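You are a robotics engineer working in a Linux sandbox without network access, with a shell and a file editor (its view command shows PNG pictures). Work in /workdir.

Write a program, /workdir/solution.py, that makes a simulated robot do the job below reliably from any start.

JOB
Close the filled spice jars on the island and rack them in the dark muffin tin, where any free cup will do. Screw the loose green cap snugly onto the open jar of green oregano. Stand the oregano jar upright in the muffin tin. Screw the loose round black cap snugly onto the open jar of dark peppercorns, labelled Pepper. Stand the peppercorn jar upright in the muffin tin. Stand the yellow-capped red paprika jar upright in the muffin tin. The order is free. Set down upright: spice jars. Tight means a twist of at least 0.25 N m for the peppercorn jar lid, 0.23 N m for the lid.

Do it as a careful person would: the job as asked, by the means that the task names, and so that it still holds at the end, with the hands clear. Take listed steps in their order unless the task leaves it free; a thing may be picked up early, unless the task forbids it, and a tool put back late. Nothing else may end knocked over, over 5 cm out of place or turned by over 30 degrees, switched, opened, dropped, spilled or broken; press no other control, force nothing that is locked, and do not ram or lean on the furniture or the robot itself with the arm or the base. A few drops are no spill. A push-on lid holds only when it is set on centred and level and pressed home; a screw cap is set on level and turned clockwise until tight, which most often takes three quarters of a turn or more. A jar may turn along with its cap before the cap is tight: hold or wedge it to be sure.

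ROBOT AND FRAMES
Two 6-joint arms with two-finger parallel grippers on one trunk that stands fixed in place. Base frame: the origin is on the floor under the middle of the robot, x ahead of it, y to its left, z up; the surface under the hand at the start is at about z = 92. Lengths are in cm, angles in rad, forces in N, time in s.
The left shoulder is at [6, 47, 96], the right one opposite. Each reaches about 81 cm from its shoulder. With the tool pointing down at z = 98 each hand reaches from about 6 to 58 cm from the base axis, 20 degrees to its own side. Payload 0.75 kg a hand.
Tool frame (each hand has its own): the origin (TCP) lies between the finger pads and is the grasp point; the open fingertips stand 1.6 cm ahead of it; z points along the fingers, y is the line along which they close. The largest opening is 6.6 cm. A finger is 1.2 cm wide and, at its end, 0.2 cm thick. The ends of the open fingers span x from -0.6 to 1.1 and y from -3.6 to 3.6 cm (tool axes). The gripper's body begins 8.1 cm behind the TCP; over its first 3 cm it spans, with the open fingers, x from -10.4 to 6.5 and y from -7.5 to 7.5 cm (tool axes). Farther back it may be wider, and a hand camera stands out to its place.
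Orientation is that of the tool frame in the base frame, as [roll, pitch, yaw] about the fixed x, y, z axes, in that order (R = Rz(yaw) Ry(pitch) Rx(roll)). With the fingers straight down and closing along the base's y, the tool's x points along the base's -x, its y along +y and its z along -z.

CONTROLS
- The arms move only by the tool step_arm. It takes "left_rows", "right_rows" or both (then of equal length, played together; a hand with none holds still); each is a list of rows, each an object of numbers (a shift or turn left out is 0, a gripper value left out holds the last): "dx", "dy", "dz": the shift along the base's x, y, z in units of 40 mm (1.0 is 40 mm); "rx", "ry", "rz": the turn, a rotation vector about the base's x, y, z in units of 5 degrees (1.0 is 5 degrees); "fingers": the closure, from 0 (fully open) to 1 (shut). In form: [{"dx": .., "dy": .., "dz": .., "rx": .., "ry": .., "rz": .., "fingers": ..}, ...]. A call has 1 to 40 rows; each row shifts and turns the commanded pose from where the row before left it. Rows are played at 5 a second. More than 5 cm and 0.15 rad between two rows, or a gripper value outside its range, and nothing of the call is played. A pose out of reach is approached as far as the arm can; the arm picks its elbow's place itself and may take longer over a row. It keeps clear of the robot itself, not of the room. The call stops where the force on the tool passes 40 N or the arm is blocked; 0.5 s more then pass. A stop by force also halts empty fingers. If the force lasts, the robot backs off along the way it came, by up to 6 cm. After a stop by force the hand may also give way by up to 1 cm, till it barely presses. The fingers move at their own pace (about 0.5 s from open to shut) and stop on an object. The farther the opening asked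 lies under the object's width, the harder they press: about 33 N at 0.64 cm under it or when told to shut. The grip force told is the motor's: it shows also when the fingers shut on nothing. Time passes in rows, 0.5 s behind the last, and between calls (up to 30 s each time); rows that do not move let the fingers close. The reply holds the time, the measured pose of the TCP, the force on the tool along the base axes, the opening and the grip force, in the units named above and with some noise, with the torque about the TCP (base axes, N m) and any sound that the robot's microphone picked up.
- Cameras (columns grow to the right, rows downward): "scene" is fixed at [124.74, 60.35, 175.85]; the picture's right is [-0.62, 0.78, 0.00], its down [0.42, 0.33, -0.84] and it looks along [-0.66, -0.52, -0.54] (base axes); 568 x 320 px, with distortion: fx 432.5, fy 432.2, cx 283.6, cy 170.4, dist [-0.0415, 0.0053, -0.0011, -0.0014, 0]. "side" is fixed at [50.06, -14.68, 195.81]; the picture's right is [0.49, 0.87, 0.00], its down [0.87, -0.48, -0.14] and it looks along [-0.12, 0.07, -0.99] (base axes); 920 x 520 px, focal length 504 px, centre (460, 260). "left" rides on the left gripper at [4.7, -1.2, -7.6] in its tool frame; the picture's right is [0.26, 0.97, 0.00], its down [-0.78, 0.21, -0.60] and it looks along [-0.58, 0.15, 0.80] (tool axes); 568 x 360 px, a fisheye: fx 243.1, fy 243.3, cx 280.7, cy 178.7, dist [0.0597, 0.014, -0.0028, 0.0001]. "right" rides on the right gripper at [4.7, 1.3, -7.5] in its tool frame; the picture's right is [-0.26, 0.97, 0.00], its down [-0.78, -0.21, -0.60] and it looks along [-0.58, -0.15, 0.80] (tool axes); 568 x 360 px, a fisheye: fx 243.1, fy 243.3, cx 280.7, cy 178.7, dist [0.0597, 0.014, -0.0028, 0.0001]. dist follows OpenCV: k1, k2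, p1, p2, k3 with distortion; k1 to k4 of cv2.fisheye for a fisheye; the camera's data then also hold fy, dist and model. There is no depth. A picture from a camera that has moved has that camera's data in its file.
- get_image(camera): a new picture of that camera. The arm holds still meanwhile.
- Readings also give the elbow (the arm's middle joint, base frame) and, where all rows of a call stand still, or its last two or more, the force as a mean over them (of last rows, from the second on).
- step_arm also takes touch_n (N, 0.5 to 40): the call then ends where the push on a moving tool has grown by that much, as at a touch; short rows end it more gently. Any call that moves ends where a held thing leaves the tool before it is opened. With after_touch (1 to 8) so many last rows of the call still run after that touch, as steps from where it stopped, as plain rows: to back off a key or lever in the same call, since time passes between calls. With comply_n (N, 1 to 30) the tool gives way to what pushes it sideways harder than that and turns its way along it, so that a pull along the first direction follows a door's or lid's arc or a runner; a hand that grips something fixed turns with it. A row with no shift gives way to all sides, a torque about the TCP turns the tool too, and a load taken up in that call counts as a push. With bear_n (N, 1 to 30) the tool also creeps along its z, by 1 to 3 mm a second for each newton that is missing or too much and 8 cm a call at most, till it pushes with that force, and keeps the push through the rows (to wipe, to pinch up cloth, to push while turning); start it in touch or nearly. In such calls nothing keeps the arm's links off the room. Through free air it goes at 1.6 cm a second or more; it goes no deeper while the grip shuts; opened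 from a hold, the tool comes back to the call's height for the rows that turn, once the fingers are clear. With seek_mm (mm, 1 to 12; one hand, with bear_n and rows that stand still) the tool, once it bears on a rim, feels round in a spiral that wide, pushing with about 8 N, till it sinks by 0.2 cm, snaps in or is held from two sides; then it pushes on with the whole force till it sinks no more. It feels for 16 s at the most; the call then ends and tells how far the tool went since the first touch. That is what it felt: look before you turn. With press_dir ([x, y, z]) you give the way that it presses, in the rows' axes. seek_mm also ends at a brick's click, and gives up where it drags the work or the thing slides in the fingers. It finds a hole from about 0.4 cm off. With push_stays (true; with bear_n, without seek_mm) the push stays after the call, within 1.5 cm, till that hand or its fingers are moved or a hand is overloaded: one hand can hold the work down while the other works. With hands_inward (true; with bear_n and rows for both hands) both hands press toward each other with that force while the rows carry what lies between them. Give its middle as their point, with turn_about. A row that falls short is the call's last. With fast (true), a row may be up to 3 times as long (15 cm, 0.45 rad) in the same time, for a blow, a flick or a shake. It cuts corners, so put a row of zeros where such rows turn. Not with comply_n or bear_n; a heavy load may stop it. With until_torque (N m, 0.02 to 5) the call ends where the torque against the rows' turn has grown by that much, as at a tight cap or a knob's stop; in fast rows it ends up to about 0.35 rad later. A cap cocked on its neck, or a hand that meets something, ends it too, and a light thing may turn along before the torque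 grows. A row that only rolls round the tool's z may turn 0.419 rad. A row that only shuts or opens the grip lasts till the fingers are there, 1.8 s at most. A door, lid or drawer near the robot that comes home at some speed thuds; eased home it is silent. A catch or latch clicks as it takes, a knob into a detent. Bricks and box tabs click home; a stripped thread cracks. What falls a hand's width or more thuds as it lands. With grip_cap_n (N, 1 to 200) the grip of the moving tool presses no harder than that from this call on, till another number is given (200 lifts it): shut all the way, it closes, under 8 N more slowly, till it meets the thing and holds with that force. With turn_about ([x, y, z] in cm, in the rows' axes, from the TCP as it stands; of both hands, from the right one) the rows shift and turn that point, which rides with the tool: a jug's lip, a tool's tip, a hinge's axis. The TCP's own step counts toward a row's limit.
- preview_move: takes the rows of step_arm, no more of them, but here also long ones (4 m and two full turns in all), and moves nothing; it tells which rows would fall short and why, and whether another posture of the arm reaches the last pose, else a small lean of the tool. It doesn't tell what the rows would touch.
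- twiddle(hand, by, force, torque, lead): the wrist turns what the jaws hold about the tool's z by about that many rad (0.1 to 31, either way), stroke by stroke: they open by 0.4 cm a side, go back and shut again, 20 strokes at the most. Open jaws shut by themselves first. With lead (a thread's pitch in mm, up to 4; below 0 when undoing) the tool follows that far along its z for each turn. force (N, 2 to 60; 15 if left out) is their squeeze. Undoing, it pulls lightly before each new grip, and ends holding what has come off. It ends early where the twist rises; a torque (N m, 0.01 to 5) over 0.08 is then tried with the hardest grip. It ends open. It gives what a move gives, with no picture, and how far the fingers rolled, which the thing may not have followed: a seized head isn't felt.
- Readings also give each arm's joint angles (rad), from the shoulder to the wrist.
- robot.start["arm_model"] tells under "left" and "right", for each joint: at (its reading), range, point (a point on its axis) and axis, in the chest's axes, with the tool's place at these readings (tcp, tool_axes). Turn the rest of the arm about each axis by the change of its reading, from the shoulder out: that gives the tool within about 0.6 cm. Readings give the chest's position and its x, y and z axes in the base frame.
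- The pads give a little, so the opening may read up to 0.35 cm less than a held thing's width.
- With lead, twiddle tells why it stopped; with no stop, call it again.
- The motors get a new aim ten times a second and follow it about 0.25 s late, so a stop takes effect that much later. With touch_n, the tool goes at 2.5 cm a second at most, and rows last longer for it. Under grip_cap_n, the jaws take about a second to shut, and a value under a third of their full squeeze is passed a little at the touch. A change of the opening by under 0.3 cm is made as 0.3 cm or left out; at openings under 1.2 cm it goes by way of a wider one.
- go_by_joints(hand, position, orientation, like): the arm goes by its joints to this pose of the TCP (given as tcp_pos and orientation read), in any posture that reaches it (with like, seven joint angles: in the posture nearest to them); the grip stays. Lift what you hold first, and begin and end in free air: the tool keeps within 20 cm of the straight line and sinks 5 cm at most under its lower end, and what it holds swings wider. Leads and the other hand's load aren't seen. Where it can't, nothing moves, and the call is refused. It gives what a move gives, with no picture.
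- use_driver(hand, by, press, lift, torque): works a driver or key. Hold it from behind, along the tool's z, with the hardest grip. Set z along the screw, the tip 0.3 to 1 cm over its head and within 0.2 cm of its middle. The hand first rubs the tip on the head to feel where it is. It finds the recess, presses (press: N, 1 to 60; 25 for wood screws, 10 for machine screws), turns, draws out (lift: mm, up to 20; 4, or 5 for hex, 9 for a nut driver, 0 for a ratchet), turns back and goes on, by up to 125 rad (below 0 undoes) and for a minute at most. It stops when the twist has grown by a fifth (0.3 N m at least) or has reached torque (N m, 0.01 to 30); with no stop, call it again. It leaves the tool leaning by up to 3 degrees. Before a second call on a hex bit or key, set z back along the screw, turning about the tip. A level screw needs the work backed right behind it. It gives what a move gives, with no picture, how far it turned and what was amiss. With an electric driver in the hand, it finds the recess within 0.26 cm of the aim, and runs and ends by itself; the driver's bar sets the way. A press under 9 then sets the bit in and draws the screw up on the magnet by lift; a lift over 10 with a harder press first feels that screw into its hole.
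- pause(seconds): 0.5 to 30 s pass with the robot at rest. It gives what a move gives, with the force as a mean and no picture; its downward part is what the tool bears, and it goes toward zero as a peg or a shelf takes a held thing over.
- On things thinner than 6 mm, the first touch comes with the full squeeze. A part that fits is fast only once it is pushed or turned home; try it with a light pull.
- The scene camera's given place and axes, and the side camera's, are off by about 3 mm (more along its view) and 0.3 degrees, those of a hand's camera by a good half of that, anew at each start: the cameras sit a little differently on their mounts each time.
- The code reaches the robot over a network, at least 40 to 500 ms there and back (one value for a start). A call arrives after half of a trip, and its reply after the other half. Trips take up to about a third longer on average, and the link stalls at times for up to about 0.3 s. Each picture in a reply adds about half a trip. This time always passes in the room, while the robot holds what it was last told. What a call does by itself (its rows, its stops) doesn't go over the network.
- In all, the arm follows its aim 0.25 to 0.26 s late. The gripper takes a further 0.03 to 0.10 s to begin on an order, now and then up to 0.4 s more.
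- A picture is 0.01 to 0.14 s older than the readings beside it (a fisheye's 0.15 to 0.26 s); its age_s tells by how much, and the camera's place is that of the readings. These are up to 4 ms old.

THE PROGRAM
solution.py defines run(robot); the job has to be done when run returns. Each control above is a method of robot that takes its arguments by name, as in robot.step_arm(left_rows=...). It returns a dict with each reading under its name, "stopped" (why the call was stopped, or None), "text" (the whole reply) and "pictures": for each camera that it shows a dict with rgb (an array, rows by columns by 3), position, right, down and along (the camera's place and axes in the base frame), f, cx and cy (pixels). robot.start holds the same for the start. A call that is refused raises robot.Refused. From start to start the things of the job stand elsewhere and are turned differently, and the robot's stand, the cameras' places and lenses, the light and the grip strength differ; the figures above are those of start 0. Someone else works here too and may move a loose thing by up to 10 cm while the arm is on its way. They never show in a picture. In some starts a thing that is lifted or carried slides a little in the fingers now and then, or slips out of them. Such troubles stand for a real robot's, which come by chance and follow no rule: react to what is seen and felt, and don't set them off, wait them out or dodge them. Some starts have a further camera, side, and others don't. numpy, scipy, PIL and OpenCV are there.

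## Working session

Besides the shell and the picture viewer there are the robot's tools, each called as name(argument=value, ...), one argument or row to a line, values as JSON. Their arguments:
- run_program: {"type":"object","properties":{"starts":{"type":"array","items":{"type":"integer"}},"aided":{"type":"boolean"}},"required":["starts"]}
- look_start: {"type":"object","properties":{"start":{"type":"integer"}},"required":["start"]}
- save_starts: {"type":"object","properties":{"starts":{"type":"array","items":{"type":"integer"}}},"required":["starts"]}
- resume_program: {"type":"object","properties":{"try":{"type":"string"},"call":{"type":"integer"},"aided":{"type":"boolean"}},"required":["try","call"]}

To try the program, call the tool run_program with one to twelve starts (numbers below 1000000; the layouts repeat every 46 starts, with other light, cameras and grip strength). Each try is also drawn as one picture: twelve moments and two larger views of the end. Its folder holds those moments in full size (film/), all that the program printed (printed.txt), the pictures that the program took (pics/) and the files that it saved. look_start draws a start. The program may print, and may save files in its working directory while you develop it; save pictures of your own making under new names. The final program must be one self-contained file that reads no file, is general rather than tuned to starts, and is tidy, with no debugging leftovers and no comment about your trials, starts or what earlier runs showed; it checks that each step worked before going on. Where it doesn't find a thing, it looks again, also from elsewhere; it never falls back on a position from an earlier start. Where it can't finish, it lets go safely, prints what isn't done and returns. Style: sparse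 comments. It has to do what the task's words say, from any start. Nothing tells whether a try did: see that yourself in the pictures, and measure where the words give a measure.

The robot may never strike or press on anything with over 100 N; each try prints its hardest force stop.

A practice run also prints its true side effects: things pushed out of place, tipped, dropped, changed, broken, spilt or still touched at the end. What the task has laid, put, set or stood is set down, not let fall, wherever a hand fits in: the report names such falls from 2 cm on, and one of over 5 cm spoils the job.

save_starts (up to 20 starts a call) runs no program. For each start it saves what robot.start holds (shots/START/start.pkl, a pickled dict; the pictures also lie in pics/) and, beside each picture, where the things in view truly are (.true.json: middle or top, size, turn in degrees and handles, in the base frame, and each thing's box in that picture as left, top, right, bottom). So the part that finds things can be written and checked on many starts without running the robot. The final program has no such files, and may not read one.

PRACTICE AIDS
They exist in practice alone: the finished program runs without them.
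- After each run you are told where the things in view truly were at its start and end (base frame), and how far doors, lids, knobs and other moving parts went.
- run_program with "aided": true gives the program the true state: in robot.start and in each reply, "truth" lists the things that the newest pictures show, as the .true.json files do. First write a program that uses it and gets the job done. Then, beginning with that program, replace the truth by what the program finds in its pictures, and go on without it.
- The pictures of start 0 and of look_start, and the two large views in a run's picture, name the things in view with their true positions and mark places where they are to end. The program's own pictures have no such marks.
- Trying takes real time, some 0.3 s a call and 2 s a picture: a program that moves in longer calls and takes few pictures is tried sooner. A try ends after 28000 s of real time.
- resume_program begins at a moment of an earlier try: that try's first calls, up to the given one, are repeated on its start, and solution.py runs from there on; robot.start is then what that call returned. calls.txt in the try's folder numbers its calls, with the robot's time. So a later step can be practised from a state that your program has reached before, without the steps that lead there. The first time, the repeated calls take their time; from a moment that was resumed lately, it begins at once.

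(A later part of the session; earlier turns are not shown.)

```bash
cd /workdir/dev; cat src/8_eyes.py
```

```text
# ---------------------------------------------------------------- looking

SURVEY = ((60, 0), (35, 0), (65, 80), (90, 0), (65, -80))  # pitches and rolls of the hand, in degrees


class Moved(Trouble):
    """Something is no longer where the plan had it."""


class Eyes:
    def __init__(self, link, world):
        self.link, self.world = link, world
        arms, pictures = {arm.name: arm for arm in world.arms}, link.last["pictures"]
        self.cameras = {name: Camera(name, arms.get(name)) for name in pictures}
        self.lens = {arm: View(pictures[arm.name], self.cameras[arm.name]) for arm in world.arms}

    def picture(self, name):
        view = View(self.link.call("get_image", camera=name)["pictures"][name], self.cameras[name])
        for arm in self.world.arms:
            if arm is not view.camera.arm:
                view.hide_arm(arm)
        if self.world.counter:
            classify(view, self.world.counter.points, self.world.standing() + self.world.loads())
        return view

    def look(self, arm):
        self.link.call("pause", seconds=.5)
        return self.picture(arm.name)

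    def overview(self):
        return (self.picture(name) for name, camera in self.cameras.items() if not camera.arm)

    def look_from_above(self, arm, points, pitch, roll=0):
        """A picture from well above the counter, from where the hand's camera sees these points best."""
        lens, best = self.lens[arm], (-1, None)
        room = cv2.distanceTransform(1 - lens.hidden, cv2.DIST_L2, 3)
        for turn, radius, z in itertools.product(np.arange(-30, 31, 10) * DEG, range(26, 64, 6), (113, 117, 122, 128)):
            heading = arm.heading(points.mean(0)) + turn
            q = arm.solve(arm.polar(heading, radius, z), aim(heading, pitch * DEG, roll * DEG))
            if arm.allows(q) and q[2] > .8 and arm_points(arm, q)[:, 2].min() > TABLE + 18:
                pos, R = lens.placed(lens.camera.errors, q)
                size = np.sqrt(pos[2] - points[:, 2]) / norm(points - pos) ** 1.5
                score = np.minimum(sample(room, lens.project(points, pos, R)), 25) @ size
                best = max(best, (score, q), key=lambda pair: pair[0])
        arm.swing_to(best[1])
        return self.look(arm)

    def first_tin(self, fixed):
        tin, score = search_tin(fixed)
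        for arm in self.world.arms:
            if score < .55:
                view = self.look_from_above(arm, Tin(62, 0, 90 * DEG).edges()[0], 50)
                tin, score = max((tin, score), search_tin([view], blur=1.6), key=lambda pair: pair[1])
                arm.park()
        return tin

    def survey(self):
        """Finds the tin, calibrates all cameras and both arms on it, and maps the counter."""
        world, matches = self.world, []
        for arm in world.arms:
            arm.park()
        views = list(self.overview())
        tin = self.first_tin(views)
        for arm in world.arms:
            own = []
            for pitch, roll in SURVEY:
                views.append(self.look_from_above(arm, tin.edges()[0], pitch, roll))
                match = match_tin(views[-1], tin, turn_to_tin(views[-1], tin))
                if match:
                    own.append((views[-1], match))
                    calibrate(own, tin)
            arm.park()
            if len(own) < 3:
                raise Trouble("the muffin tin was not found")
            matches += own
        for _ in range(2):
            tin = calibrate(matches, tin)[0]
            for view in views:
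                view.recalibrate()
            matches = [(view, match) for view in views if (match := match_tin(view, tin, view.R))]
        world.tin = tin
        points = Grid(tin.xy - 30, tin.xy + 30, 1).plane(TABLE).reshape(-1, 3)
        for view in views:
            classify(view, points[abs(tin.distance(points) - 6) < 4], [tin])
        world.counter = Counter(views, tin)
        views += self.scan()
        self.find(views)
        world.counter = Counter(views, tin, world.standing())

    def scan(self, places=((20, 80), (-5, 65))):
        """Pictures of the strip of counter between the robot and the tin."""
        views, tin = [], self.world.tin
        for arm in self.world.arms:
            for middle, pitch in places:
                points = Grid((tin.x - 33, -16), (tin.x - 14, 17), 3).plane(TABLE + 3).reshape(-1, 3)
                views.append(self.look_from_above(arm, points + [0, arm.side * middle, 0], pitch))
            arm.park()
        return views

    def search(self, attempt):
        """Finds the tin and all loose things anew, from other places at each attempt."""
        views = [*self.overview(), *self.scan((((25, 75), (0, 70)), ((35, 60), (12, 90), (-15, 55)))[attempt % 2])]
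        self.world.move_tin(self.tin_in(views))
        self.find(views)

    def spot(self, views, thing):
        """The place where the views show the thing's colours and edges best: how well, and where."""
        world, grid = self.world, Grid((20, -80), (85, 80), .6)
        votes, best = vote(views, thing, grid, world.tin, world.standing()), (.05, None)
        votes *= (world.counter.grid.lookup(world.counter.inside, grid.xy) > 1.5) & (world.tin.distance(grid.xy) > 1.5)
        for other in world.standing():
            votes[norm(grid.xy - other.xy) < 3.5] = 0
        for _ in range(3):
            xy, score = grid.best(votes)
            votes[norm(grid.xy - xy) < 4] = 0
            if score > .25:
                near = sorted(views, key=lambda view: norm(view.pos - at(xy, TABLE)))
                fits = sorted(itertools.islice(filter(None, (self.examine(view, thing, xy) for view in near)), 5),
                              key=lambda pair: -pair[0])
                if fits:
                    best = max(best, (score * np.mean([fit for fit, _ in fits[:3]]), fits[0][1]), key=lambda pair: pair[0])
        return best

    def find(self, views):
        """Places all things that are not known to be racked."""
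        world = self.world
        last = {jar: jar.xy for jar in world.jars if not jar.confirmed}
        for jar in last:
            jar.xy, jar.base, jar.cup, jar.fallen = None, TABLE, None, None
        for cap in world.caps:
            cap.xy = None
        for jar, xy in last.items():
            if jar.tight and xy is not None and world.tin.distance(xy) < 2:
                self.find_in_tin(views, jar, xy)
            else:
                self.find_on_counter(views, jar)

    def place(self, views, jar):
        """Looks for the jar on the counter, upright or else on its side. Returns how well it shows."""
        jar.xy, jar.fallen = None, None
        best = *self.spot(views, jar), None
        for jar.fallen in np.arange(0, 360, 15) * DEG if best[0] < .25 and jar.touched else ():
            score, xy = self.spot(views, jar)
            best = max(best, (.8 * score, xy, jar.fallen), key=lambda option: option[0])
        score, jar.xy, jar.fallen = best
        return score

    def find_on_counter(self, views, jar):
        """Places the jar and its cap, and tells whether a cap that was brought to it sits on it."""
        if jar.offered and not jar.tight:
            jar.wear_cap(jar.closed_height + .2)
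            if self.place(views, jar) < max(.15, self.spot(views, jar.cap)[0]):
                jar.lose_cap()
                jar.xy = None
        if jar.xy is None:
            self.place(views, jar)
        if not jar.capped:
            jar.cap.xy = self.spot(views, jar.cap)[1]

    def find_in_tin(self, views, jar, xy):
        """Looks for the jar in the cups near xy, then on the counter. If it is not seen, the nearest cup is kept clear."""
        world = self.world
        places, taken = world.tin.place(CUPS)[:, :2], [other.cup for other in world.jars]
        cups = [int(k) for k in np.argsort(norm(places - xy)) if k not in taken][:4]
        arm = min(world.arms, key=lambda arm: arm.reach(xy))
        close = [self.look_from_above(arm, at(xy, TIN_TOP + 5) + 6 * circle(6), pitch) for pitch in (45, 70)]
        arm.park()
        for cup in cups:
            jar.xy, jar.base, jar.cup = places[cup], CUP_FLOOR, cup
            jar.confirmed = any(self.stands(view, jar) for view in close)
            if jar.confirmed:
                return
        jar.base, jar.cup = TABLE, None
        if self.place(views + close, jar) < .2:
            jar.xy, jar.base, jar.cup, jar.fallen = places[cups[0]], CUP_FLOOR, cups[0], None

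    def clear_view(self, view, thing, xy):
        """The view without whatever stands before the thing."""
        nearer = [t for t in self.world.standing() if t is not thing and norm(t.xy - view.pos[:2]) < norm(xy - view.pos[:2])]
        return view.without(nearer + self.world.loads())

    def examine(self, view, thing, xy, reach=2.1):
        """How well the thing fits near xy and where exactly, or None if the view cannot tell."""
        view, foot = self.clear_view(view, thing, xy), thing.foot(xy)
        if shows(view, thing, foot) is None:
            return None
        ray, ways = unit(thing.grip_point(xy) - view.pos), np.eye(3)[:2]
        if ray[2] > -.35:  # a level view says little about distance
            ways, reach = np.array([unit(np.cross(UP, ray)), UP]), (reach, .6)
        found, fit = fit_shape(view, thing.shape, foot, thing.axes, ways, reach)
        return fit * (shows(view, thing, found) or 0), xy + (found - foot)[:2]

    def align(self, view, jar):
        """Corrects which way a fallen jar points."""
        fits = []
        for jar.fallen in jar.fallen + np.arange(-15, 16, 2.5) * DEG:
            fits.append((*(self.examine(view, jar, jar.xy, 1.05) or (0, jar.xy)), jar.fallen))
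        _, jar.xy, jar.fallen = max(fits, key=lambda fit: fit[0])

    def check_others(self, view, target):
        for thing in self.world.loose():
            if thing is not target and thing.xy is not None and norm(thing.xy - view.pos[:2]) < 30:
                clear = self.clear_view(view, thing, thing.xy)
                shades = [shows(clear, thing, thing.foot() + shift) for shift in circle(5)]
                if None not in shades and max(shades) < .15:
                    raise Moved(f"the {thing.name} is not where it was")

    def tin_in(self, views):
        """The tin as these views have it, near its former place. If it does not show, it is taken to be still there."""
        world = self.world
        bare = [view.without([jar for jar in world.jars if jar.racked] + world.loads()) for view in views]
        tin, score = search_tin(bare, world.tin)
        return next(filter(None, (refit_tin(view, tin) for view in bare)), tin) if score > .25 else world.tin

    def check_tin(self):
        """Makes sure with the fixed cameras that the tin is still in its place."""
        views = []
        for view in self.overview():
            views.append(view)
            tin = self.tin_in(views)
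            if norm(tin.corners() - self.world.tin.corners()).max() < 1.6:
                return
        self.world.move_tin(tin)
        raise Moved("the muffin tin is not where it was")

    def refine_tin(self, view):
        world = self.world
        world.move_tin(refit_tin(view.without(world.standing() + world.loads()), world.tin) or world.tin)

    def locate(self, view, thing):
        """Corrects the thing's place from a close view. Returns by how much."""
        others, before = [t for t in self.world.standing() if t is not thing], thing.xy
        if thing.fallen is not None:
            self.align(view, thing)
        grid = Grid(thing.xy - 12, thing.xy + 12, .4)
        votes = vote([view], thing, grid, self.world.tin, others + self.world.loads())
        best = .13, None
        for trust, xy, reach in ((1.55, thing.xy, .75), (1.1, thing.xy, 2.1), (1, grid.best(votes)[0], 2.1)):
            fit, xy = self.examine(view, thing, xy, reach) or (0, xy)
            if all(norm(xy - other.xy) > 2.5 for other in others):
                best = max(best, (trust * fit, xy), key=lambda pair: pair[0])
        if best[1] is None:
            raise Moved(f"the {thing.name} is not where it was")
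        thing.xy = best[1]
        return norm(thing.xy - before)

    def stands(self, view, jar):
        """Whether the racked jar's cap is seen right above its cup."""
        cup = at(self.world.tin.place(CUPS[jar.cup]), jar.base)
        return fit_shape(self.clear_view(view, jar, jar.xy), jar.top, cup, reach=1.05)[1] > .33

    def check_racked(self, view, jar):
        jar.confirmed = self.stands(view, jar) or fit_shape(view, [jar.label], jar.foot(), reach=.6)[1] > .4
        if not jar.confirmed:
            raise Moved(f"the {jar.name} cannot be made out in its cup")

    def note_jar(self, view, load):
        """Keeps the look of a held jar, to tell later whether it has moved in the fingers."""
        load.shape = load.thing.shape + (Pattern(view, load.thing.radius, (.3, 7.6), *load.placed()),)
        load.fit = fit_shape(view, load.shape, *load.placed(), np.zeros((1, 3)), 0)[1]

    def track_jar(self, view, load):
        """Corrects how the held jar sits in the fingers; unseen, it is taken to hang by its top. Returns the change."""
        (foot, axes), (p, R) = load.placed(), load.arm.pose()
        across = unit(np.cross(R[:, 1], p - view.pos))
        ways = np.array([.6 * across, 2 * np.cross(across, R[:, 1]), R[:, 1]])

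        def best(foot, axes, tilts, reach):
            fits = [(*fit_shape(view, load.shape, p + turn @ (foot - p), turn @ axes, ways, reach), turn @ axes)
                    for turn in rot(np.outer(tilts, R[:, 1]) * DEG)]
            return max(fits, key=lambda fit: fit[1] - .1 * norm(fit[2][:, 2] - axes[:, 2]))

        still = fit_shape(view, load.shape, foot, axes, ways / 2, 0)[1]
        if still > max(.8 * load.fit, .25):
            return 0
        taken, upright = load.placed(as_taken=True)
        found, _, turned = best(taken - 2 * upright[:, 2], upright, np.arange(-30, 31, 6), (6, 1.5, 0))
        found, fit, turned = best(found, turned, np.arange(-4.5, 5, 1.5), (.6, .3, 0))
        before, after = (fit_shape(view, load.shape[-1:], *place, ways / 2, 0)[1] for place in ((foot, axes), (found, turned)))
        if max(fit, still) < min(.22, .7 * load.fit) and before < .35:
            load.put(taken - (load.thing.height - load.thing.grip_height - .5) * upright[:, 2], upright[:, 2])
            load.seen = False
        elif fit > still + .07 and after > before - .06:  # the label has to have moved along
            load.put(found, turned[:, 2])
            load.seen = True
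            self.note_jar(view, load)
        elif load.seen:
            load.fit = still
        return norm(load.placed()[0] - foot)

    def track_cap(self, view, load):
        """Corrects how the held cap sits in the fingers, against its first clear picture. Returns the change."""
        (foot, axes), (p, R) = load.placed(), load.arm.pose()
        axis = axes[:, 2]
        found, fit = fit_shape(view, load.shape, foot - .15 * axis, axes, axes.T, (.45, .3, .75))
        if load.sighted is None:
            if fit > .45:
                load.fit, load.sighted = fit, (found - p) @ R
                load.put(fit_shape(view, load.shape, foot, axes, axes.T[:2], .45)[0], axis)
            return 0
        still = fit_shape(view, load.shape, p + R @ load.sighted, axes, axes.T, 0)[1]
        if fit < max(.8 * load.fit, still + .08):
            return 0
        shift = (found - p) @ R - load.sighted
        load.foot, load.sighted = load.foot + shift, load.sighted + shift
        return norm(shift)
```

```bash
cd /workdir/dev; cat src/5_things.py
```

```text
# ---------------------------------------------------------------- jars and caps

CAP_RADIUS = 1.95
# Mixes of log RGB that are low on a thing of that colour and high around it.
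CHANNELS = {"green": (1.2, -1.2, 0), "yellow": (0, -1, 1), "olive": (1.5, -2.5, 1), "red": (-1, 1, 0),
            "grey": (.33, .34, .33), "dark": (.14, .14, .14)}


@dataclass(frozen=True)
class Ring:
    """A level, round edge: all of it, its near half, or the half that looks the upper or the lower one."""
    channel: str
    radius: float
    height: float
    half: str
    lighter: int = 1  # outside or inside
    tube: float = 0  # radius of its cross-section

    def edge(self, eye):
        out, flip = circle(36), 1 if self.half == "near" or eye[2] > self.height else -1
        out = out[flip * {"all": 0, "upper": -1}.get(self.half, 1) * (out @ eye - self.radius) >= 0]
        points, tangents = out * self.radius + self.height * UP, np.cross(UP, out)
        lighter = flip * self.lighter * unit(np.cross(tangents, eye - points))
        return points + self.tube * lighter, tangents, lighter


@dataclass(frozen=True)
class Flanks:
    """The two sides of a cylinder."""
    channel: str
    radius: float
    low: float
    high: float

    def edge(self, eye):
        gap = norm(eye[:2])
        heights = np.arange(self.low, self.high, .35 / np.clip(2 * gap / norm(eye), .1, 1))[:99 * (gap > 1.5 * self.radius)]
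        angles = np.arctan2(eye[1], eye[0]) + np.array([-1, 1]) * np.arccos(min(1, self.radius / gap))
        out = np.repeat(np.c_[np.cos(angles), np.sin(angles), 0 * angles], len(heights), 0)
        return out * self.radius + np.tile(heights, 2)[:, None] * UP, UP + 0 * out, out


class Pattern:
    """The edges that a view shows on the near side of a jar, such as the print on its label."""
    channel = "grey"

    def __init__(self, view, radius, heights, foot, axes):
        eye = (view.pos - foot) @ axes
        angles = np.arctan2(eye[1], eye[0]) + np.arange(-.85, .85, .04 / radius)
        out = np.c_[np.cos(angles), np.sin(angles), 0 * angles]
        points = radius * out + np.arange(*heights, .04)[:, None, None] * UP
        uv = view.project(foot + points @ axes.T)
        patch = cv2.GaussianBlur(sample(view.grey, uv), (0, 0), 1.5)
        rise, sweep = np.gradient(patch)
        strength = np.hypot(rise, sweep) * cv2.erode(view.sees(uv).astype(np.uint8), np.ones((7, 7)))
        rows, columns = np.nonzero((strength == ndimage.maximum_filter(strength, 3)) & (strength > .06))
        keep = np.argsort(-strength[rows, columns])[:100]
        rows, columns = rows[keep], columns[keep]
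        lighter = unit(rise[rows, columns, None] * UP + sweep[rows, columns, None] * np.cross(UP, out[columns]))
        self.edges = points[rows, columns], np.cross(out[columns], lighter), lighter

    def edge(self, eye):
        return self.edges


def cap_shape(colour, low, high):
    radius = 1.94 if colour == "dark" else 1.87
    return (Ring(colour, radius, high - .08, "upper"), Ring(colour, radius, low, "near"),
            Flanks(colour, radius, low + .2, high - .2))


def spice_shape(colour):
    """Label, foot and sides of a short jar that is filled with a coloured spice."""
    return (Ring(colour, 2.15, 5.78, "near"), Ring("grey", 2.15, 5.78, "near"), Ring(colour, 2.05, .1, "near"),
            Flanks(colour, 2.1, 5.8, 7.4), Flanks("grey", 2.15, 5.8, 7.4))


@dataclass(eq=False)
class Thing:
    name: str
    radius: float
    height: float
    grip_height: float
    marks: tuple  # colours along its axis: (colour, height)
    top: tuple  # edges
    body: tuple = ()
    xy: np.ndarray = None
    base: float = TABLE
    touched: bool = False
    fallen: float = None  # where its top points if it lies on its side; xy is then under its grip point

    @property
    def shape(self):
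        sides = () if self.fallen is None else (Flanks(self.body[0].channel, self.radius - .05, .3, 5.6),)
        return self.body + self.top + sides

    @property
    def axes(self):
        return np.eye(3) if self.fallen is None else aim(self.fallen, 0)

    def foot(self, xy=None):
        under = at(self.xy if xy is None else xy, self.base)
        return under if self.fallen is None else under + self.radius * UP - self.grip_height * self.axes[:, 2]

    def grip_point(self, xy=None):
        return self.foot(xy) + self.grip_height * self.axes[:, 2]

    def patches(self):
        """Its colours and where they show, from its foot. On a fallen jar that is above the axis."""
        lift = 0 if self.fallen is None else .8
        return [(colour, height * self.axes[:, 2] + lift * UP) for colour, height in self.marks]

    def hull(self):
        ring = 1.1 * self.radius * circle(8)
        return np.vstack([ring, ring + self.height * UP])

    def corners(self):
        return self.foot() + self.hull() @ self.axes.T

    def posts(self):
        """Upright cylinders that cover it, as x, y, radius and top."""
        if self.fallen is None:
            return [(*self.xy, self.radius, self.base + self.height)]
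        middles = self.foot() + np.linspace(1.2, self.height - 1.2, 5)[:, None] * self.axes[:, 2]
        return [(x, y, self.radius, z + self.radius) for x, y, z in middles]


@dataclass(eq=False)
class Jar(Thing):
    cap: Thing = None
    closed_height: float = 0
    mouth: tuple = ()  # its edges as seen from straight above
    offered: bool = False  # its cap has been brought to its neck
    capped: bool = False
    tight: bool = False
    cup: int = None
    confirmed: bool = False  # it has been seen standing in its cup
    label: Pattern = None  # as it looked when it was set down

    def __post_init__(self):
        self.when_open = self.height, self.top, self.marks

    @property
    def racked(self):
        return self.cup is not None

    def wear_cap(self, height):
        colour = self.cap.top[0].channel
        self.capped, self.height, self.marks = True, height, ((colour, height - .7),)
        top, rim, sides = cap_shape(colour, height - self.cap.height, height)
        self.top = (top, sides) if colour == "dark" else (top, rim, sides)

    def lose_cap(self):
        self.capped, (self.height, self.top, self.marks) = False, self.when_open


def make_things():
    green = Thing("green cap", CAP_RADIUS, 1.8, 1.95, (("green", 1.2),), cap_shape("green", 0, 1.8))
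    black = Thing("black cap", CAP_RADIUS, 2.2, 2.15, (("dark", 1.4),), cap_shape("dark", 0, 2.2))
    paprika = Jar("paprika jar", 2.15, 10.3, 5.4, (("yellow", 9.7), ("warm", 7)), cap_shape("yellow", 8.45, 10.3),
                  spice_shape("red"), capped=True, tight=True)
    oregano = Jar("oregano jar", 2.15, 10.0, 5.4, (("olive", 5), ("olive", 6.2)),
                  (Flanks("grey", 1.72, 8.6, 9.8), Ring("grey", 1.42, 10, "all", -1)), spice_shape("olive"),
                  cap=green, closed_height=10.35, mouth=(Ring("olive", 1.33, 8.1, "all"), Ring("grey", 1.33, 8.1, "all")))
    collar, gap = Ring("dark", 1.8, 10.05, "all", 1, .14), Ring("dark", 1.8, 10.05, "all", -1, .14)
    peppercorns = (Flanks("grey", 2.3, 3, 8.6), Flanks("dark", 1.98, 3, 7.4), Ring("dark", 2, 7.4, "upper"),
                   Ring("dark", 2, .45, "near"), Ring("grey", 2.3, 6.8, "near"), replace(collar, half="lower"))
    pepper = Jar("peppercorn jar", 2.3, 12.3, 6.0, (("dark", 6.5), ("dark", 7.3)), (collar, gap), peppercorns,
                 cap=black, closed_height=12.7, mouth=(collar, replace(gap, half="upper"), Ring("dark", 2.05, 7.5, "near")))
    return [paprika, oregano, pepper], [green, black]


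def ramp(x, low, high):
    return np.clip((x - low) / (high - low), 0, 1)


def classify(view, counter_points, covering):
    """Soft colour classes of a picture, judged against the counter's own colour there."""
    uv = view.project(counter_points)
    seen = view.without(covering).sees(uv)
    if seen.sum() >= 40:
        near = np.argsort(norm(counter_points[seen] - view.pos))[:max(200, seen.sum() // 2)]
        shades = sample(view.log, uv[seen][near])
        view.camera.counter_shade = np.median(shades[shades[:, 1] >= np.median(shades[:, 1])], 0)
    if view.camera.counter_shade is None:
        return
    rel = cv2.GaussianBlur(view.log, (0, 0), .6) - view.camera.counter_shade
    u, v, light = rel[..., 0] - rel[..., 1], rel[..., 2] - rel[..., 1], rel[..., 1]
    green, red = ramp(-u, .18, .33), ramp(u, .27, .45)
    yellow = ramp(-v, .4, .7) * ramp(u, .03, .1) * ramp(light, -.85, -.55)
    olive = ramp(-v, .1, .28) * ramp(-u, 0, .06) * (1 - green)
    dark = np.maximum(ramp(-light, .6, 1), ramp(-light, .35, .6) * ramp(v, .07, .14))  # a black cap shines grey
    view.colours = {"green": green, "yellow": yellow, "warm": np.maximum(red, yellow), "olive": olive,
                    "dark": dark * (1 - red) * (1 - green) * (1 - olive),
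                    "counter": ramp(light, -.6, -.35) * ramp(-abs(u), -.1, -.06) * ramp(-abs(v), -.3, -.2)}


def vote(views, thing, grid, tin, others):
    """For each cell, how well the views show the thing's colours there."""
    total, weight = 0, 0
    for view in views:
        if view.colours is None:
            continue
        for colour, offset in thing.patches():
            points = grid.plane(0) + thing.foot((0, 0)) + offset
            uv = view.project(points)
            seen = view.without([*others, tin] if colour == "dark" else others).sees(uv).astype(np.float32)
            shade = sample(view.colours[colour], uv)
            across = unit(np.cross(thing.axes[:, 2], points - view.pos))
            beside = [sample(view.colours[colour], view.project(points + side * 3.3 * across)) for side in (-1, 1)]
            inner = cv2.GaussianBlur(shade, (0, 0), .6 / grid.cell)
            w = cv2.erode(seen, np.ones((3, 3))) * np.minimum(1, 60 / norm(points - view.pos))
            total, weight = total + w * inner * (1 - beside[0]) * (1 - beside[1]), weight + w
    return total / (weight + .3)


def shows(view, thing, foot):
    """How well the view shows the thing's colours at that place, or None if it cannot tell."""
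    colours, offsets = zip(*thing.patches())
    uv = view.project(foot + np.array(offsets)[:, None] + .6 * circle(6))
    if view.colours is None or view.sees(uv).mean() < .7:
        return None
    return float(np.mean([sample(view.colours[colour], part) for colour, part in zip(colours, uv)]))


def fit_shape(view, shape, foot, axes=np.eye(3), ways=np.eye(3)[:2], reach=2.1):
    """Shifts the shape along the ways onto the picture's edges. Returns its foot and the fit from 0 to 1."""
    pixel = norm(foot - view.pos) / view.focal[0]
    for span, step, blur in ((reach, .15, round(max(1.2, .1 / pixel), 1)), (.15, .05, 1), (.045, .015, 1)):
        lines = [step * np.arange(-n, n + 1) for n in np.round(np.ones(len(ways)) * span / step)]
        shifts = np.array(list(itertools.product(*lines))) @ ways
        total, count, whole = 0, 0, 0
        for part in shape:
            if (part.channel, blur) not in view.fields:
                image = view.log @ np.array(CHANNELS[part.channel], np.float32)
                view.fields[part.channel, blur] = slopes(image, blur, .05 / blur)
            points, tangents, lighter = (v @ axes.T for v in part.edge((view.pos - foot) @ axes))
            if len(points):
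                normal = view.outline(foot + points, tangents, lighter)[1]
                uv = view.project(foot + points + shifts[:, None])
                seen = view.sees(uv)
                total += ((sample(view.fields[part.channel, blur], uv) * normal).sum(2) * seen).sum(1)
                count, whole = count + seen.sum(1), whole + len(points)
        scores = total / np.sqrt((count + 1) * np.maximum(count, max(.7 * whole, 1)))
        foot = foot + shifts[scores.argmax()]
    return foot, float(scores.max())
```

```bash
cd /workdir/dev; cp -r src src_v6; cat src/[1-9]_*.py > sol.py; rm -f /tmp/m1.png; ulimit -v 2500000; timeout 550 python t_lie2.py 028_start12:93:ore 028_start21:93:ore 028_start21:132:pep 028_start22:96:ore 032_start25:387:ore 032_start25:408:ore 2>&1 | tail -20
```

```text
Traceback (most recent call last):
  File "/workdir/dev/t_lie2.py", line 5, in <module>
    i=int(i); L,tin,arms,cams,V=calibrated(run,only=set(range(i-24,i+1))); job=world_at(run,i); W=job.world; jar=[j for j in W.jars if j.name[:3]==kind][0]
                                                                               ~~~~~~~~^^^^^^^
  File "/workdir/dev/t_loc2.py", line 6, in world_at
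    job=pickle.load(open(f'/workdir/runs/{run}/state{max(n for n in states(run) if n<i)}.pkl','rb')); jars,caps=make_things()
                                                     ~~~^^^^^^^^^^^^^^^^^^^^^^^^^^^^^^^
ValueError: max() iterable argument is empty
```

```bash
cd /workdir/dev; cat src/9_job.py
```

```text
# ---------------------------------------------------------------- the job

SNUG = .52  # N m as the wrist reads it, with about 0.1 of its own friction
SNUG_ENOUGH = .43  # where the jar turns in the steadying hand before that
STEPS, SETBACKS = 50, 15
BORE = 1.8  # inner radius of a cap


class Replan(Exception):
    """A thing has turned up too far from its former place for the chosen grip to be trusted."""


class Job:
    def __init__(self, robot):
        self.link = Link(robot)
        self.arms = [Arm(self.link, name) for name in ("left", "right")]
        self.world = World(self.arms)
        self.eyes = Eyes(self.link, self.world)
        self.planner = Planner(self.world)

    def check(self, arm, stopped=None):
        if arm.load and arm.opening() < 2 * arm.load.thing.radius - 1.2:
            thing = arm.load.thing
            thing.xy, arm.load = arm.load.placed()[0][:2], None
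            raise Moved(f"the {thing.name} slipped out of the {arm.name} hand")
        if stopped and arm.joints()[2] > .95:  # a stretched arm reads its own friction as a large force
            raise Trouble(f"the {arm.name} arm was stopped: {stopped}")

    def travel(self, arm, pose, target=None):
        for _ in range(3):
            stopped = arm.follow(self.world.route(arm, arm.solve(*pose), target))
            self.check(arm, stopped)
            if norm(arm.pose()[0] - pose[0]) < (1.5 if stopped else 3.5):
                return
        raise Trouble(f"the {arm.name} arm does not get through")

    def rest(self, arm):
        if norm(arm.pose()[0] - arm.rest()[0]) > 4:
            self.travel(arm, arm.rest())
        if abs(arm.joints()[3]) > np.pi / 2:
            arm.untwist()

    def approach(self, grip, thing):
        """Comes up to the thing, looking again at each stage, and ends with the open pads around it."""
        arm, near, planned = grip.arm, near_look(thing), thing.xy
        self.travel(arm, grip.facing(thing.grip_point(), 15), thing)
        view = self.eyes.look(arm)
        self.eyes.locate(view, thing)
        self.eyes.check_others(view, thing)
        for _ in range(3):
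            if norm(thing.xy - planned) > 2.2:
                raise Replan
            self.travel(arm, grip.pose(thing.grip_point(), near), thing)
            if self.eyes.locate(self.eyes.look(arm), thing) < 1:
                break
        else:
            raise Moved(f"the {thing.name} cannot be made out")
        arm.settle(*grip.pose(thing.grip_point(), .55 * near), within=.3)
        if self.eyes.locate(self.eyes.look(arm), thing) > 1:
            raise Moved(f"the {thing.name} is not where it was")
        thing.touched = True
        self.check(arm, arm.move(*grip.pose(thing.grip_point()), step=1))
        arm.settle(*grip.pose(thing.grip_point()))

    def grasp(self, arm, thing):
        if abs(arm.fingers(1) - (2 * thing.radius - .15)) > .6:
            raise Moved(f"the {arm.name} hand missed the {thing.name}")

    def pick(self, grip, thing):
        arm = grip.arm
        self.approach(grip, thing)
        height = arm.pose()[0][2]
        self.grasp(arm, thing)
        p, R = arm.pose()
        crept = .55 * (p[2] - height) * UP  # the hand creeps as it shuts, partly with the thing
        foot = thing.foot() + crept - R[:, 1] * ((thing.grip_point() - p) @ R[:, 1])
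        arm.load = Load(thing, grip, foot, (p, R))
        if isinstance(thing, Jar):
            view = self.eyes.picture(arm.name)
            found, fit = fit_shape(view, thing.shape, foot, thing.axes, np.eye(3), (.75, .75, .45))
            arm.load = Load(thing, grip, found if fit > .25 else foot, (p, R))
            self.eyes.note_jar(view, arm.load)
        thing.fallen = None

    def watch(self, arm, view=None):
        """Looks at the held thing. Returns how far it has moved in the fingers."""
        self.check(arm)
        measure = self.eyes.track_jar if isinstance(arm.load.thing, Jar) else self.eyes.track_cap
        return measure(view or self.eyes.picture(arm.name), arm.load)

    def over_tin(self, load):
        return self.world.tin.distance(load.placed()[0]) < load.thing.radius + .3

    def lift(self, arm):
        """Lifts the held thing clear of what is under it. Tells whether it still sits well in the fingers."""
        load = arm.load
        for _ in range(3):
            rise = (TIN_TOP if self.over_tin(load) else TABLE) + HOVER - load.corners()[:, 2].min()
            if rise < .8:
                break
            p, R = arm.pose()
            self.check(arm, arm.move(*arm.drawn_in(p + (rise + .3) * UP, R), step=.7))
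            self.watch(arm)
        return load.secure()

    def look_past_load(self, arm):
        view = self.eyes.look(arm)
        self.check(arm)
        return view

    def upright(self, grip, foot):
        """The pose that stands the held thing on that point."""
        load, R = grip.arm.load, grip.pose(foot)[1]
        R = rot(np.cross(R @ load.axis, UP)) @ R
        return foot - R @ load.foot, R

    def haul(self, grip, foot, anyhow):
        """Carries the held thing in short stretches, with a look at it after each. Gives up if it slides far."""
        arm, load = grip.arm, grip.arm.load
        for _ in range(8):
            if not (anyhow or self.over_tin(load) or load.secure()):
                return False
            if self.lift(arm) or anyhow or self.over_tin(load):
                path = self.world.route(arm, arm.solve(*self.upright(grip, foot)))[1:]
                while path:
                    gap = self.world.tin.distance(load.placed()[0])
                    if 2 < gap < 17:
                        self.eyes.check_tin()
                    n = 2 if gap < 9 else 4
                    self.check(arm, arm.follow(halved([arm.joints()] + path[:n])))
                    path = path[n:]
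                    if self.watch(arm) > .4:
                        break
                else:
                    return True
        raise Trouble(f"the {load.thing.name} keeps sliding in the fingers")

    def lower(self, arm, p, R):
        """Lowers the tool to p, and a little farther, till its load bears on something."""
        lowest = p[2] - 1 - arm.load.slid()
        if arm.pose()[0][2] > p[2] + 1.2:
            self.check(arm, arm.move(p + .7 * UP, R, step=.6))
        for _ in range(12):
            z = arm.pose()[0][2]
            arm.move(at(p, z - .7), R, step=.35)
            self.check(arm)
            if z - arm.pose()[0][2] < .2 or arm.force()[2] > 22 or arm.pose()[0][2] < lowest:
                return

    def withdraw(self, arm, back):
        """Lets go and draws the hand back along its fingers."""
        arm.relax()
        if arm.opening() > 1.5:
            arm.fingers(0)
        arm.load = None
        p, R = arm.pose()
        arm.move(*arm.drawn_in(p - back * R[:, 2] + .5 * UP, R), step=1.2)
        if arm.opening() < OPEN - .3:
            arm.fingers(0)

    def set_down(self, grip, xy, cup=None):
        arm, thing, floor = grip.arm, grip.arm.load.thing, TABLE if cup is None else CUP_FLOOR
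        self.lower(arm, *self.upright(grip, at(xy, floor)))
        if isinstance(thing, Jar):
            view = self.eyes.picture(arm.name)
            self.watch(arm, view)
            foot, axes = arm.load.placed()
            caught = self.over_tin(arm.load) and foot[2] > floor + 1.6
            if arm.load.seen and (caught or axes[2, 2] < np.cos(14 * DEG)) and arm.load.balks < 3:
                arm.load.balks += 1
                raise Trouble(f"the {thing.name} does not go down")
            thing.cup, thing.label = cup, Pattern(view, thing.radius, (3, 7.6), at(foot, floor), np.eye(3))
        thing.xy, thing.base = arm.load.placed()[0][:2], floor
        self.withdraw(arm, near_look(thing))

    def sink(self, grip, xy):
        """Lowers the held jar into a cup, and tells whether it went in without catching."""
        arm = grip.arm
        arm.settle(*self.upright(grip, at(xy, TIN_TOP + HOVER / 2)), within=.25, tries=4)
        for height in (2.1, 1):
            self.check(arm, arm.move(*self.upright(grip, at(xy, CUP_FLOOR + height)), step=.4))
            if self.watch(arm) > .5:
                foot = arm.load.placed()[0]
                return norm(foot - at(xy, CUP_FLOOR)) < 1.2
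        return True

    def rack(self, grip, cup):
        arm, jar = grip.arm, grip.arm.load.thing
        for _ in range(4):
            if not self.haul(grip, self.world.tin.place(CUPS[cup]) + HOVER * UP, False) or not arm.load.seen:
                break
            self.eyes.check_tin()
            self.eyes.refine_tin(self.look_past_load(arm))
            xy = self.world.tin.place(CUPS[cup])[:2]
            if self.sink(grip, xy):
                self.set_down(grip, xy, cup)
                return self.eyes.check_racked(self.eyes.look(arm), jar)
        self.put_down(arm)

    def carry(self, plan):
        arm = plan.take.arm
        self.pick(plan.take, plan.thing)
        if plan.cup is not None:
            self.rack(plan.give, plan.cup)
        elif self.haul(plan.give, at(plan.xy, TABLE + HOVER), False):
            self.set_down(plan.give, plan.xy)
        else:
            self.put_down(arm)

    def draw(self, grip, xy):
        """Moves a fallen jar as it lies, just clear of the counter."""
        arm, jar = grip.arm, grip.jar
        self.approach(grip, jar)
        self.grasp(arm, jar)
        (p, R), shift = arm.pose(), at(xy - jar.xy, 0)
        way = (p, R), arm.drawn_in(p + .1 * shift + UP, R), (p + shift + UP, R)
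        self.check(arm, arm.follow(arm.through(way, 1)))
        arm.move(p + shift - .2 * UP, R, step=.3)
        jar.xy = jar.xy + (arm.pose()[0] - p)[:2]
        self.withdraw(arm, 7)

    def find_mouth(self, grip, jar):
        """Looks into the jar from straight above, past the held cap."""
        arm = grip.arm
        for _ in range(3):
            R = grip.pose(jar.foot())[1]
            self.travel(arm, arm.drawn_in(jar.foot() + (jar.height + 6.5) * UP - R @ [3, -1.2 * arm.side, 0], R))
            view = self.look_past_load(arm)
            self.watch(arm, view)
            if not arm.load.secure():
                raise Trouble(f"the {jar.cap.name} has slid in the fingers")
            foot, fit = fit_shape(view.without([arm.load]), jar.mouth, jar.foot())
            shift = norm(foot[:2] - jar.xy)
            if fit < .25:
                shift = self.eyes.locate(view, jar) + 1
            else:
                jar.xy = foot[:2]
            if self.planner.seat_cost(arm, jar, jar.xy, -1) == np.inf:
                break
            if shift < 1:
                return
        raise Moved(f"the {jar.name} is not where it was")

    def seat(self, grip, jar, aside, deeper):
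        """Hooks the tilted cap over the near side of the neck and levels it. Tells whether it sank in."""
        arm, out = grip.arm, at(unit(jar.xy - grip.arm.shoulder[:2]), 0)
        mouth = jar.foot() + jar.height * UP + aside * np.cross(UP, out)
        depth = jar.height + jar.cap.height - jar.closed_height - .3

        def pose(across, height, tilt):
            turn = rot(np.cross(out, UP) * tilt * DEG)
            R, low_edge = turn @ self.upright(grip, mouth)[1], mouth + (across - BORE) * out + height * UP
            return low_edge + BORE * turn @ out - R @ arm.load.foot, R

        arm.move(*pose(-2.2, 1.9, 22))
        arm.move(*pose(-1.4, 1.1, 22), step=.3)
        arm.move(*pose(-.75, .45 - deeper, 22), step=.3)
        jar.offered = jar.touched = True
        hook = (.35, -.65, 22), (.3, -.68, 12), (.2, -.8, 0)
        arm.follow(arm.through([arm.pose(), *(pose(across, z - deeper, tilt) for across, z, tilt in hook)], .2))
        self.lower(arm, *pose(0, -depth, 0))
        seated = arm.load.placed()[0][2] < mouth[2] - depth + .5
        arm.relax()
        if not seated:
            self.check(arm, arm.move(*pose(0, 2, 0), step=.7))
        return seated

    def cap(self, arm, jar):
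        """Sets the loose cap on the jar's neck and gives it a first half turn."""
        grip = Grip(arm, DOWN, SEAT_TURN)
        self.pick(self.planner.cap_grip(arm, jar.cap), jar.cap)
        if not self.lift(arm):
            return self.put_down(arm)
        for aside, deeper in ((0, 0), (0, .25), (.2, .15), (-.2, .15), (0, .45)):
            self.find_mouth(grip, jar)
            if self.seat(grip, jar, aside, deeper):
                break
        else:
            raise Trouble(f"the {jar.cap.name} does not go onto the {jar.name}")
        arm.roll(FIRST_TURN, 7.5 * DEG, bear_n=3, until_torque=.2)
        jar.xy = arm.load.placed()[0][:2]
        jar.wear_cap(jar.closed_height + .2)
        self.withdraw(arm, 6)

    def tighten(self, arm, jar):
        holder = self.world.other(arm)
        self.approach(steadying(holder), jar)
        self.grasp(holder, jar)
        holder.relax()
        self.twist(arm, jar)
        self.withdraw(arm, 7)
        self.rest(arm)
        self.withdraw(holder, 8)

    def twist(self, arm, jar):
        """Turns the cap clockwise, stroke by stroke, till the wrist feels it snug."""
        holder, grip = self.world.other(arm), self.planner.twist_grip(arm, jar.xy)
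        self.travel(arm, grip.pose(jar.foot() + jar.height * UP, 6), jar)
        foot, fit = fit_shape(self.eyes.look(arm), jar.top, jar.foot(), reach=1.2)
        if fit < .25:
            raise Moved(f"the {jar.cap.name} is not on the {jar.name}")
        offset = foot[:2] - holder.pose()[0][:2]
        R = replace(grip, turn=grip.turn + STROKE / 2).pose(foot)[1]
        arm.settle(foot + (jar.height + 2.5) * UP, R, within=.25, tries=3)
        wanted = SNUG
        for stroke in range(10):
            top = max(jar.closed_height, jar.height - .1 * stroke) + .4
            arm.settle(at(holder.pose()[0][:2] + offset, jar.base + top) - .1 * R[:, 0], R)
            self.grasp(arm, jar.cap)
            if arm.roll(STROKE, 5 * DEG, bear_n=3, until_torque=.3):
                if self.snug(arm, wanted):
                    jar.tight, jar.xy = True, holder.pose()[0][:2] + offset
                    return jar.wear_cap(jar.closed_height)
                wanted = max(wanted - .03, SNUG_ENOUGH)
            arm.relax()
            arm.fingers(.1)
        raise Trouble(f"the {jar.cap.name} does not come tight")

    def snug(self, arm, wanted):
        twists = []
        for _ in range(12):
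            arm.roll(2 * DEG, DEG)
            twists.append(arm.read("moment")[2])
            if len(twists) > 1 and min(twists[-2:]) > wanted - .06 and np.mean(twists[-2:]) > wanted:
                return True
        return False

    def put_down(self, arm):
        """Sets what the hand holds on the counter: where it is, if there is room, or else on the nearest bare place."""
        load, (p, R) = arm.load, arm.pose()
        load.thing.xy = xy = load.placed()[0][:2]
        grip = Grip(arm, load.pitch, wrap(np.arctan2(-R[0, 1], R[1, 1]) - arm.heading(xy)))
        if not self.planner.has_room(load.thing, xy) or R[2] @ load.axis < .7:
            places = [(0, xy, None) for xy in self.planner.spots(load.thing, 2)]
            plan = self.planner.transfer(load.thing, places, [(0, grip)], False)
            if plan:
                grip, xy = plan.give, plan.xy
                self.haul(grip, at(xy, TABLE + HOVER), True)
        self.set_down(grip, xy)

    def clear_hands(self):
        for arm in sorted(self.arms, key=lambda arm: -arm.pose()[0][2]):
            if arm.load:
                arm.relax()
                self.put_down(arm)
            elif arm.pose()[0][2] < TABLE + 17 or arm.opening() < OPEN - .3:
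                self.withdraw(arm, 7)
            self.rest(arm)

    def step(self):
        action, *args = self.planner.next_step()
        with contextlib.suppress(Replan):
            getattr(self, action)(*args)
        for arm in self.arms:
            self.rest(arm)

    def undone(self):
        left = [f"the {jar.cap.name} is not tight on the {jar.name}" for jar in self.world.jars if not jar.tight]
        return left + [f"the {jar.name} is not seen standing in the tin" for jar in self.world.jars if not jar.confirmed]

    def work(self):
        setbacks, unsure = 0, False
        for _ in range(STEPS):
            if setbacks >= SETBACKS or not (unsure or self.undone()):
                return
            try:
                if self.world.counter is None:
                    self.eyes.survey()
                elif unsure:
                    self.clear_hands()
                    self.eyes.search(setbacks)
                unsure = False
                if self.undone():
                    self.step()
            except Trouble as why:
                print(f"Setback: {why}.")
                setbacks, unsure = setbacks + (3 if isinstance(why, Stuck) else 1), True

    def let_go(self):
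        for _ in range(3 if self.world.counter else 0):
            try:
                return self.clear_hands()
            except Trouble as why:
                print(f"While letting go: {why}.")


def run(robot):
    job = Job(robot)
    try:
        job.work()
    finally:
        job.let_go()
        print("Not done: " + "; ".join(job.undone()) + "." if job.undone() else "All three jars are closed and racked.")
```

```bash
cd /workdir/dev; cat t_lie.py; cat t_loc2.py; ls /workdir/runs/028_start12 /workdir/runs/032_start25 | head -60; cat x_tip.py
```

```text
# replays place() of searches and the first locate after them
from t_loc2 import *
OPEN_=sys.argv[1]=="open"
for run in sys.argv[2:]:
    P_=[int(l.split()[0][1:]) for l in open(f'/workdir/runs/{run}/details.txt') if l.split()[1]=='place']; L,tin,arms,cams,V=calibrated(run,only={k for i in P_ if i>55 for k in range(i-22,i+5)}); seen=set(); fallen={}; seenk={}
    for l in open(f'/workdir/runs/{run}/details.txt'):
        w=l.split(); i=int(w[0][1:])
        if w[1]!='place' or i<55 or (i,w[2]) in seen: continue
        seen.add((i,w[2]))
        nxt=[n for n in states(run) if n>=i]
        if not nxt or nxt[0]!=i: continue
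        job=world_at(run,i+1); W=job.world; jar=[j for j in W.jars if j.name[:3]==w[2]][0]
        if jar.capped==OPEN_ or seenk.get(w[2],0)>=2: continue
        seenk[w[2]]=seenk.get(w[2],0)+1; jar.touched=True
        if jar.fallen is not None: fallen[w[2]]=1
        ks=[k for k in V if i-22<=k<=i]; first=max(k for k in ks if V[k].camera.name=='scene'); ks=[k for k in ks if k>=first-1]
        for k in ks: classify(V[k],W.counter.points,W.standing())
        T=[t for k in ks for t in V[k].truth if t['name'].endswith('jar') and ('pep' in t['name'])==(w[2]=='pep')]
        old=jar.xy; jar.xy=jar.fallen=None
        up=job.eyes.spot([V[k] for k in ks],jar)[0]
        s=job.eyes.place([V[k] for k in ks],jar)
        t=min(T,key=lambda t:norm(t['centre'][:2]-(jar.xy if jar.xy is not None else old)))
        print(run,i,w[2],'was',w[3],'upright %.2f now %.2f'%(up,s),jar.xy,jar.fallen and round(jar.fallen/DEG),'true',t['centre'][:2],t['tilt'],t['yaw'],end=' ')
        k=min([k for k in V if k>i],default=None)
        if k and jar.fallen is not None and norm(V[k].pos-jar.grip_point())<28:
            v=V[k]; classify(v,W.counter.points,W.standing()); job.eyes.align(v,jar)
            print('| close: fit*shows %.2f shows %.2f'%((job.eyes.examine(v,jar,jar.xy,.75) or (0,))[0],shows(v,jar,jar.foot()) or 0),round(jar.fallen/DEG),end='')
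        print()
# replays every logged locate with the prior that the run had
from t_fit import *
import re,solmod_shim,types,sol
def states(run): return sorted(int(f.split('state')[-1][:-4]) for f in glob.glob(f'/workdir/runs/{run}/state*.pkl'))
def world_at(run,i):
    job=pickle.load(open(f'/workdir/runs/{run}/state{max(n for n in states(run) if n<i)}.pkl','rb')); jars,caps=make_things()
    for old,new in zip(job.world.jars+job.world.caps,jars+caps):
        st={k:getattr(old,k) for k in ('xy','base','capped','tight','cup','cap','offered','confirmed','touched','fallen') if hasattr(old,k)}; old.__dict__={**new.__dict__,**st}
    for j in job.world.jars:
        if j.cap and j.capped: j.wear_cap(j.closed_height+.2*(not j.tight))
    return job
def cases(run,kinds=('loc',)):
    L,tin,arms,cams,V=calibrated(run); out=[]
    for l in open(f'/workdir/runs/{run}/details.txt'):
        w=l.split()
        if w[1] in kinds: out.append((int(w[0][1:]),w[2]))
    for i,kind in out+EXTRA.get(run,[]):
        job=world_at(run,i); W=job.world; th=[t for t in W.jars+W.caps if t.name[:3]==kind][0]; v=V[i]
        classify(v,W.counter.points,W.standing())
        T=[t for t in v.truth if ('lid' in t['name'] if 'cap' in th.name else t['name'].endswith('jar'))]
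        yield i,job,th,v,T,(np.array([tin.x,tin.y]))
EXTRA={'025_start13':[(182,'pep'),(208,'pep')],'025_start19':[(316,'pep')]}
if __name__=='__main__':
  rows=[]
  for run in sys.argv[1:]:
    for i,job,th,v,T,_ in cases(run):
        t=min(T,key=lambda t:norm(t['centre'][:2]-th.xy)); old=th.xy
        if norm(t['centre'][:2]-th.xy)>1.5: continue
        cv=job.eyes.clear_view(v,th,th.xy); foot,fit=fit_shape(cv,th.shape,th.foot(),reach=.9); sh=shows(cv,th,foot)
        try: r=job.eyes.locate(v,th)
        except Moved: r=99
        rows.append((run,i,th.name[:3]+'C'*bool(getattr(th,'capped',0)),fit,sh or 0,r,norm(th.xy-t['centre'][:2]),norm(v.pos-th.grip_point())))
  for k in sorted({r[2] for r in rows}):
    A=np.array([r[3:] for r in rows if r[2]==k]); print(k,len(A),'fit',np.percentile(A[:,0],[0,10,50]),'shows',np.percentile(A[:,1],[0,10,50]),'prod',np.percentile(A[:,0]*A[:,1],[0,10,50]),'shift',np.percentile(A[:,2],[50,90,100]))
  for r in rows:
    if r[5]>.9 or r[3]*r[4]<.17: print(r[:3],np.array(r[3:]))
/workdir/runs/028_start12:
cal.pkl
calls.txt
details.txt
film
film.png
log.pkl
pics
printed.txt
solution.py

/workdir/runs/032_start25:
cal.pkl
calls.txt
details.txt
film
film.png
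log.pkl
pics
printed.txt
solution.py
state116.pkl
state144.pkl
state173.pkl
state177.pkl
state208.pkl
state212.pkl
state253.pkl
state318.pkl
state322.pkl
state365.pkl
state387.pkl
state408.pkl
state423.pkl
state444.pkl
state459.pkl
state49.pkl

class Enough(BaseException): pass
def tip(job, jar, rng):
    P = job.planner
    for cost, grip in sorted(P.ways_to_take(jar), key=lambda w: w[0]):
        for a in rng.permutation(16) * 22.5 * DEG:
            d = np.array([np.cos(a), np.sin(a), 0])
            if not P.has_room(jar, jar.xy + np.array([4, 8, 11])[:, None] * d[:2]).all(): continue
            p, R = grip.pose(jar.grip_point()); edge = jar.foot() + jar.radius * d
            if abs(R[:, 1] @ d) > .75: continue
            T = rot(np.cross(UP, d) * 36 * DEG); pose = edge + T @ (p - edge) + .2 * UP, T @ R
            if P.pose_cost(grip.arm, [pose, (pose[0] - 6 * pose[1][:, 2], pose[1])], [jar], 0) < np.inf:
                print('TIP', jar.name[:3], round(a / DEG), end=' ')
                job.pick(grip, jar); grip.arm.move(*pose, step=.6); job.withdraw(grip.arm, 7); job.link.call('pause', seconds=3); return True
_xstep = Job.step
def _tipstep(self):
    st = self.__dict__.setdefault('tipped', {'n': 0, 'after': 0})
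    rng = np.random.default_rng(int(self.world.tin.x * 1e4) + st['n'])
    order = [self.world.jars[(k + int(self.world.tin.y * 1e3)) % 3] for k in range(3)]
    if any(j.fallen is not None for j in order):
        st['after'] += 1
        if st['after'] > 5: raise Enough
        return _xstep(self)
    print('| T', tstr('jar'))
    while st['n'] < 2:
        jar = order[st['n']]; st['n'] += 1
        if jar.xy is not None and not jar.racked and tip(self, jar, rng): raise Moved('tipped')
    raise Enough
Job.step = _tipstep
_xwork = Job.work
def _work(self):
    try: _xwork(self)
    except Enough: pass
Job.work = _work
Job.undone = lambda self: ['x']
```

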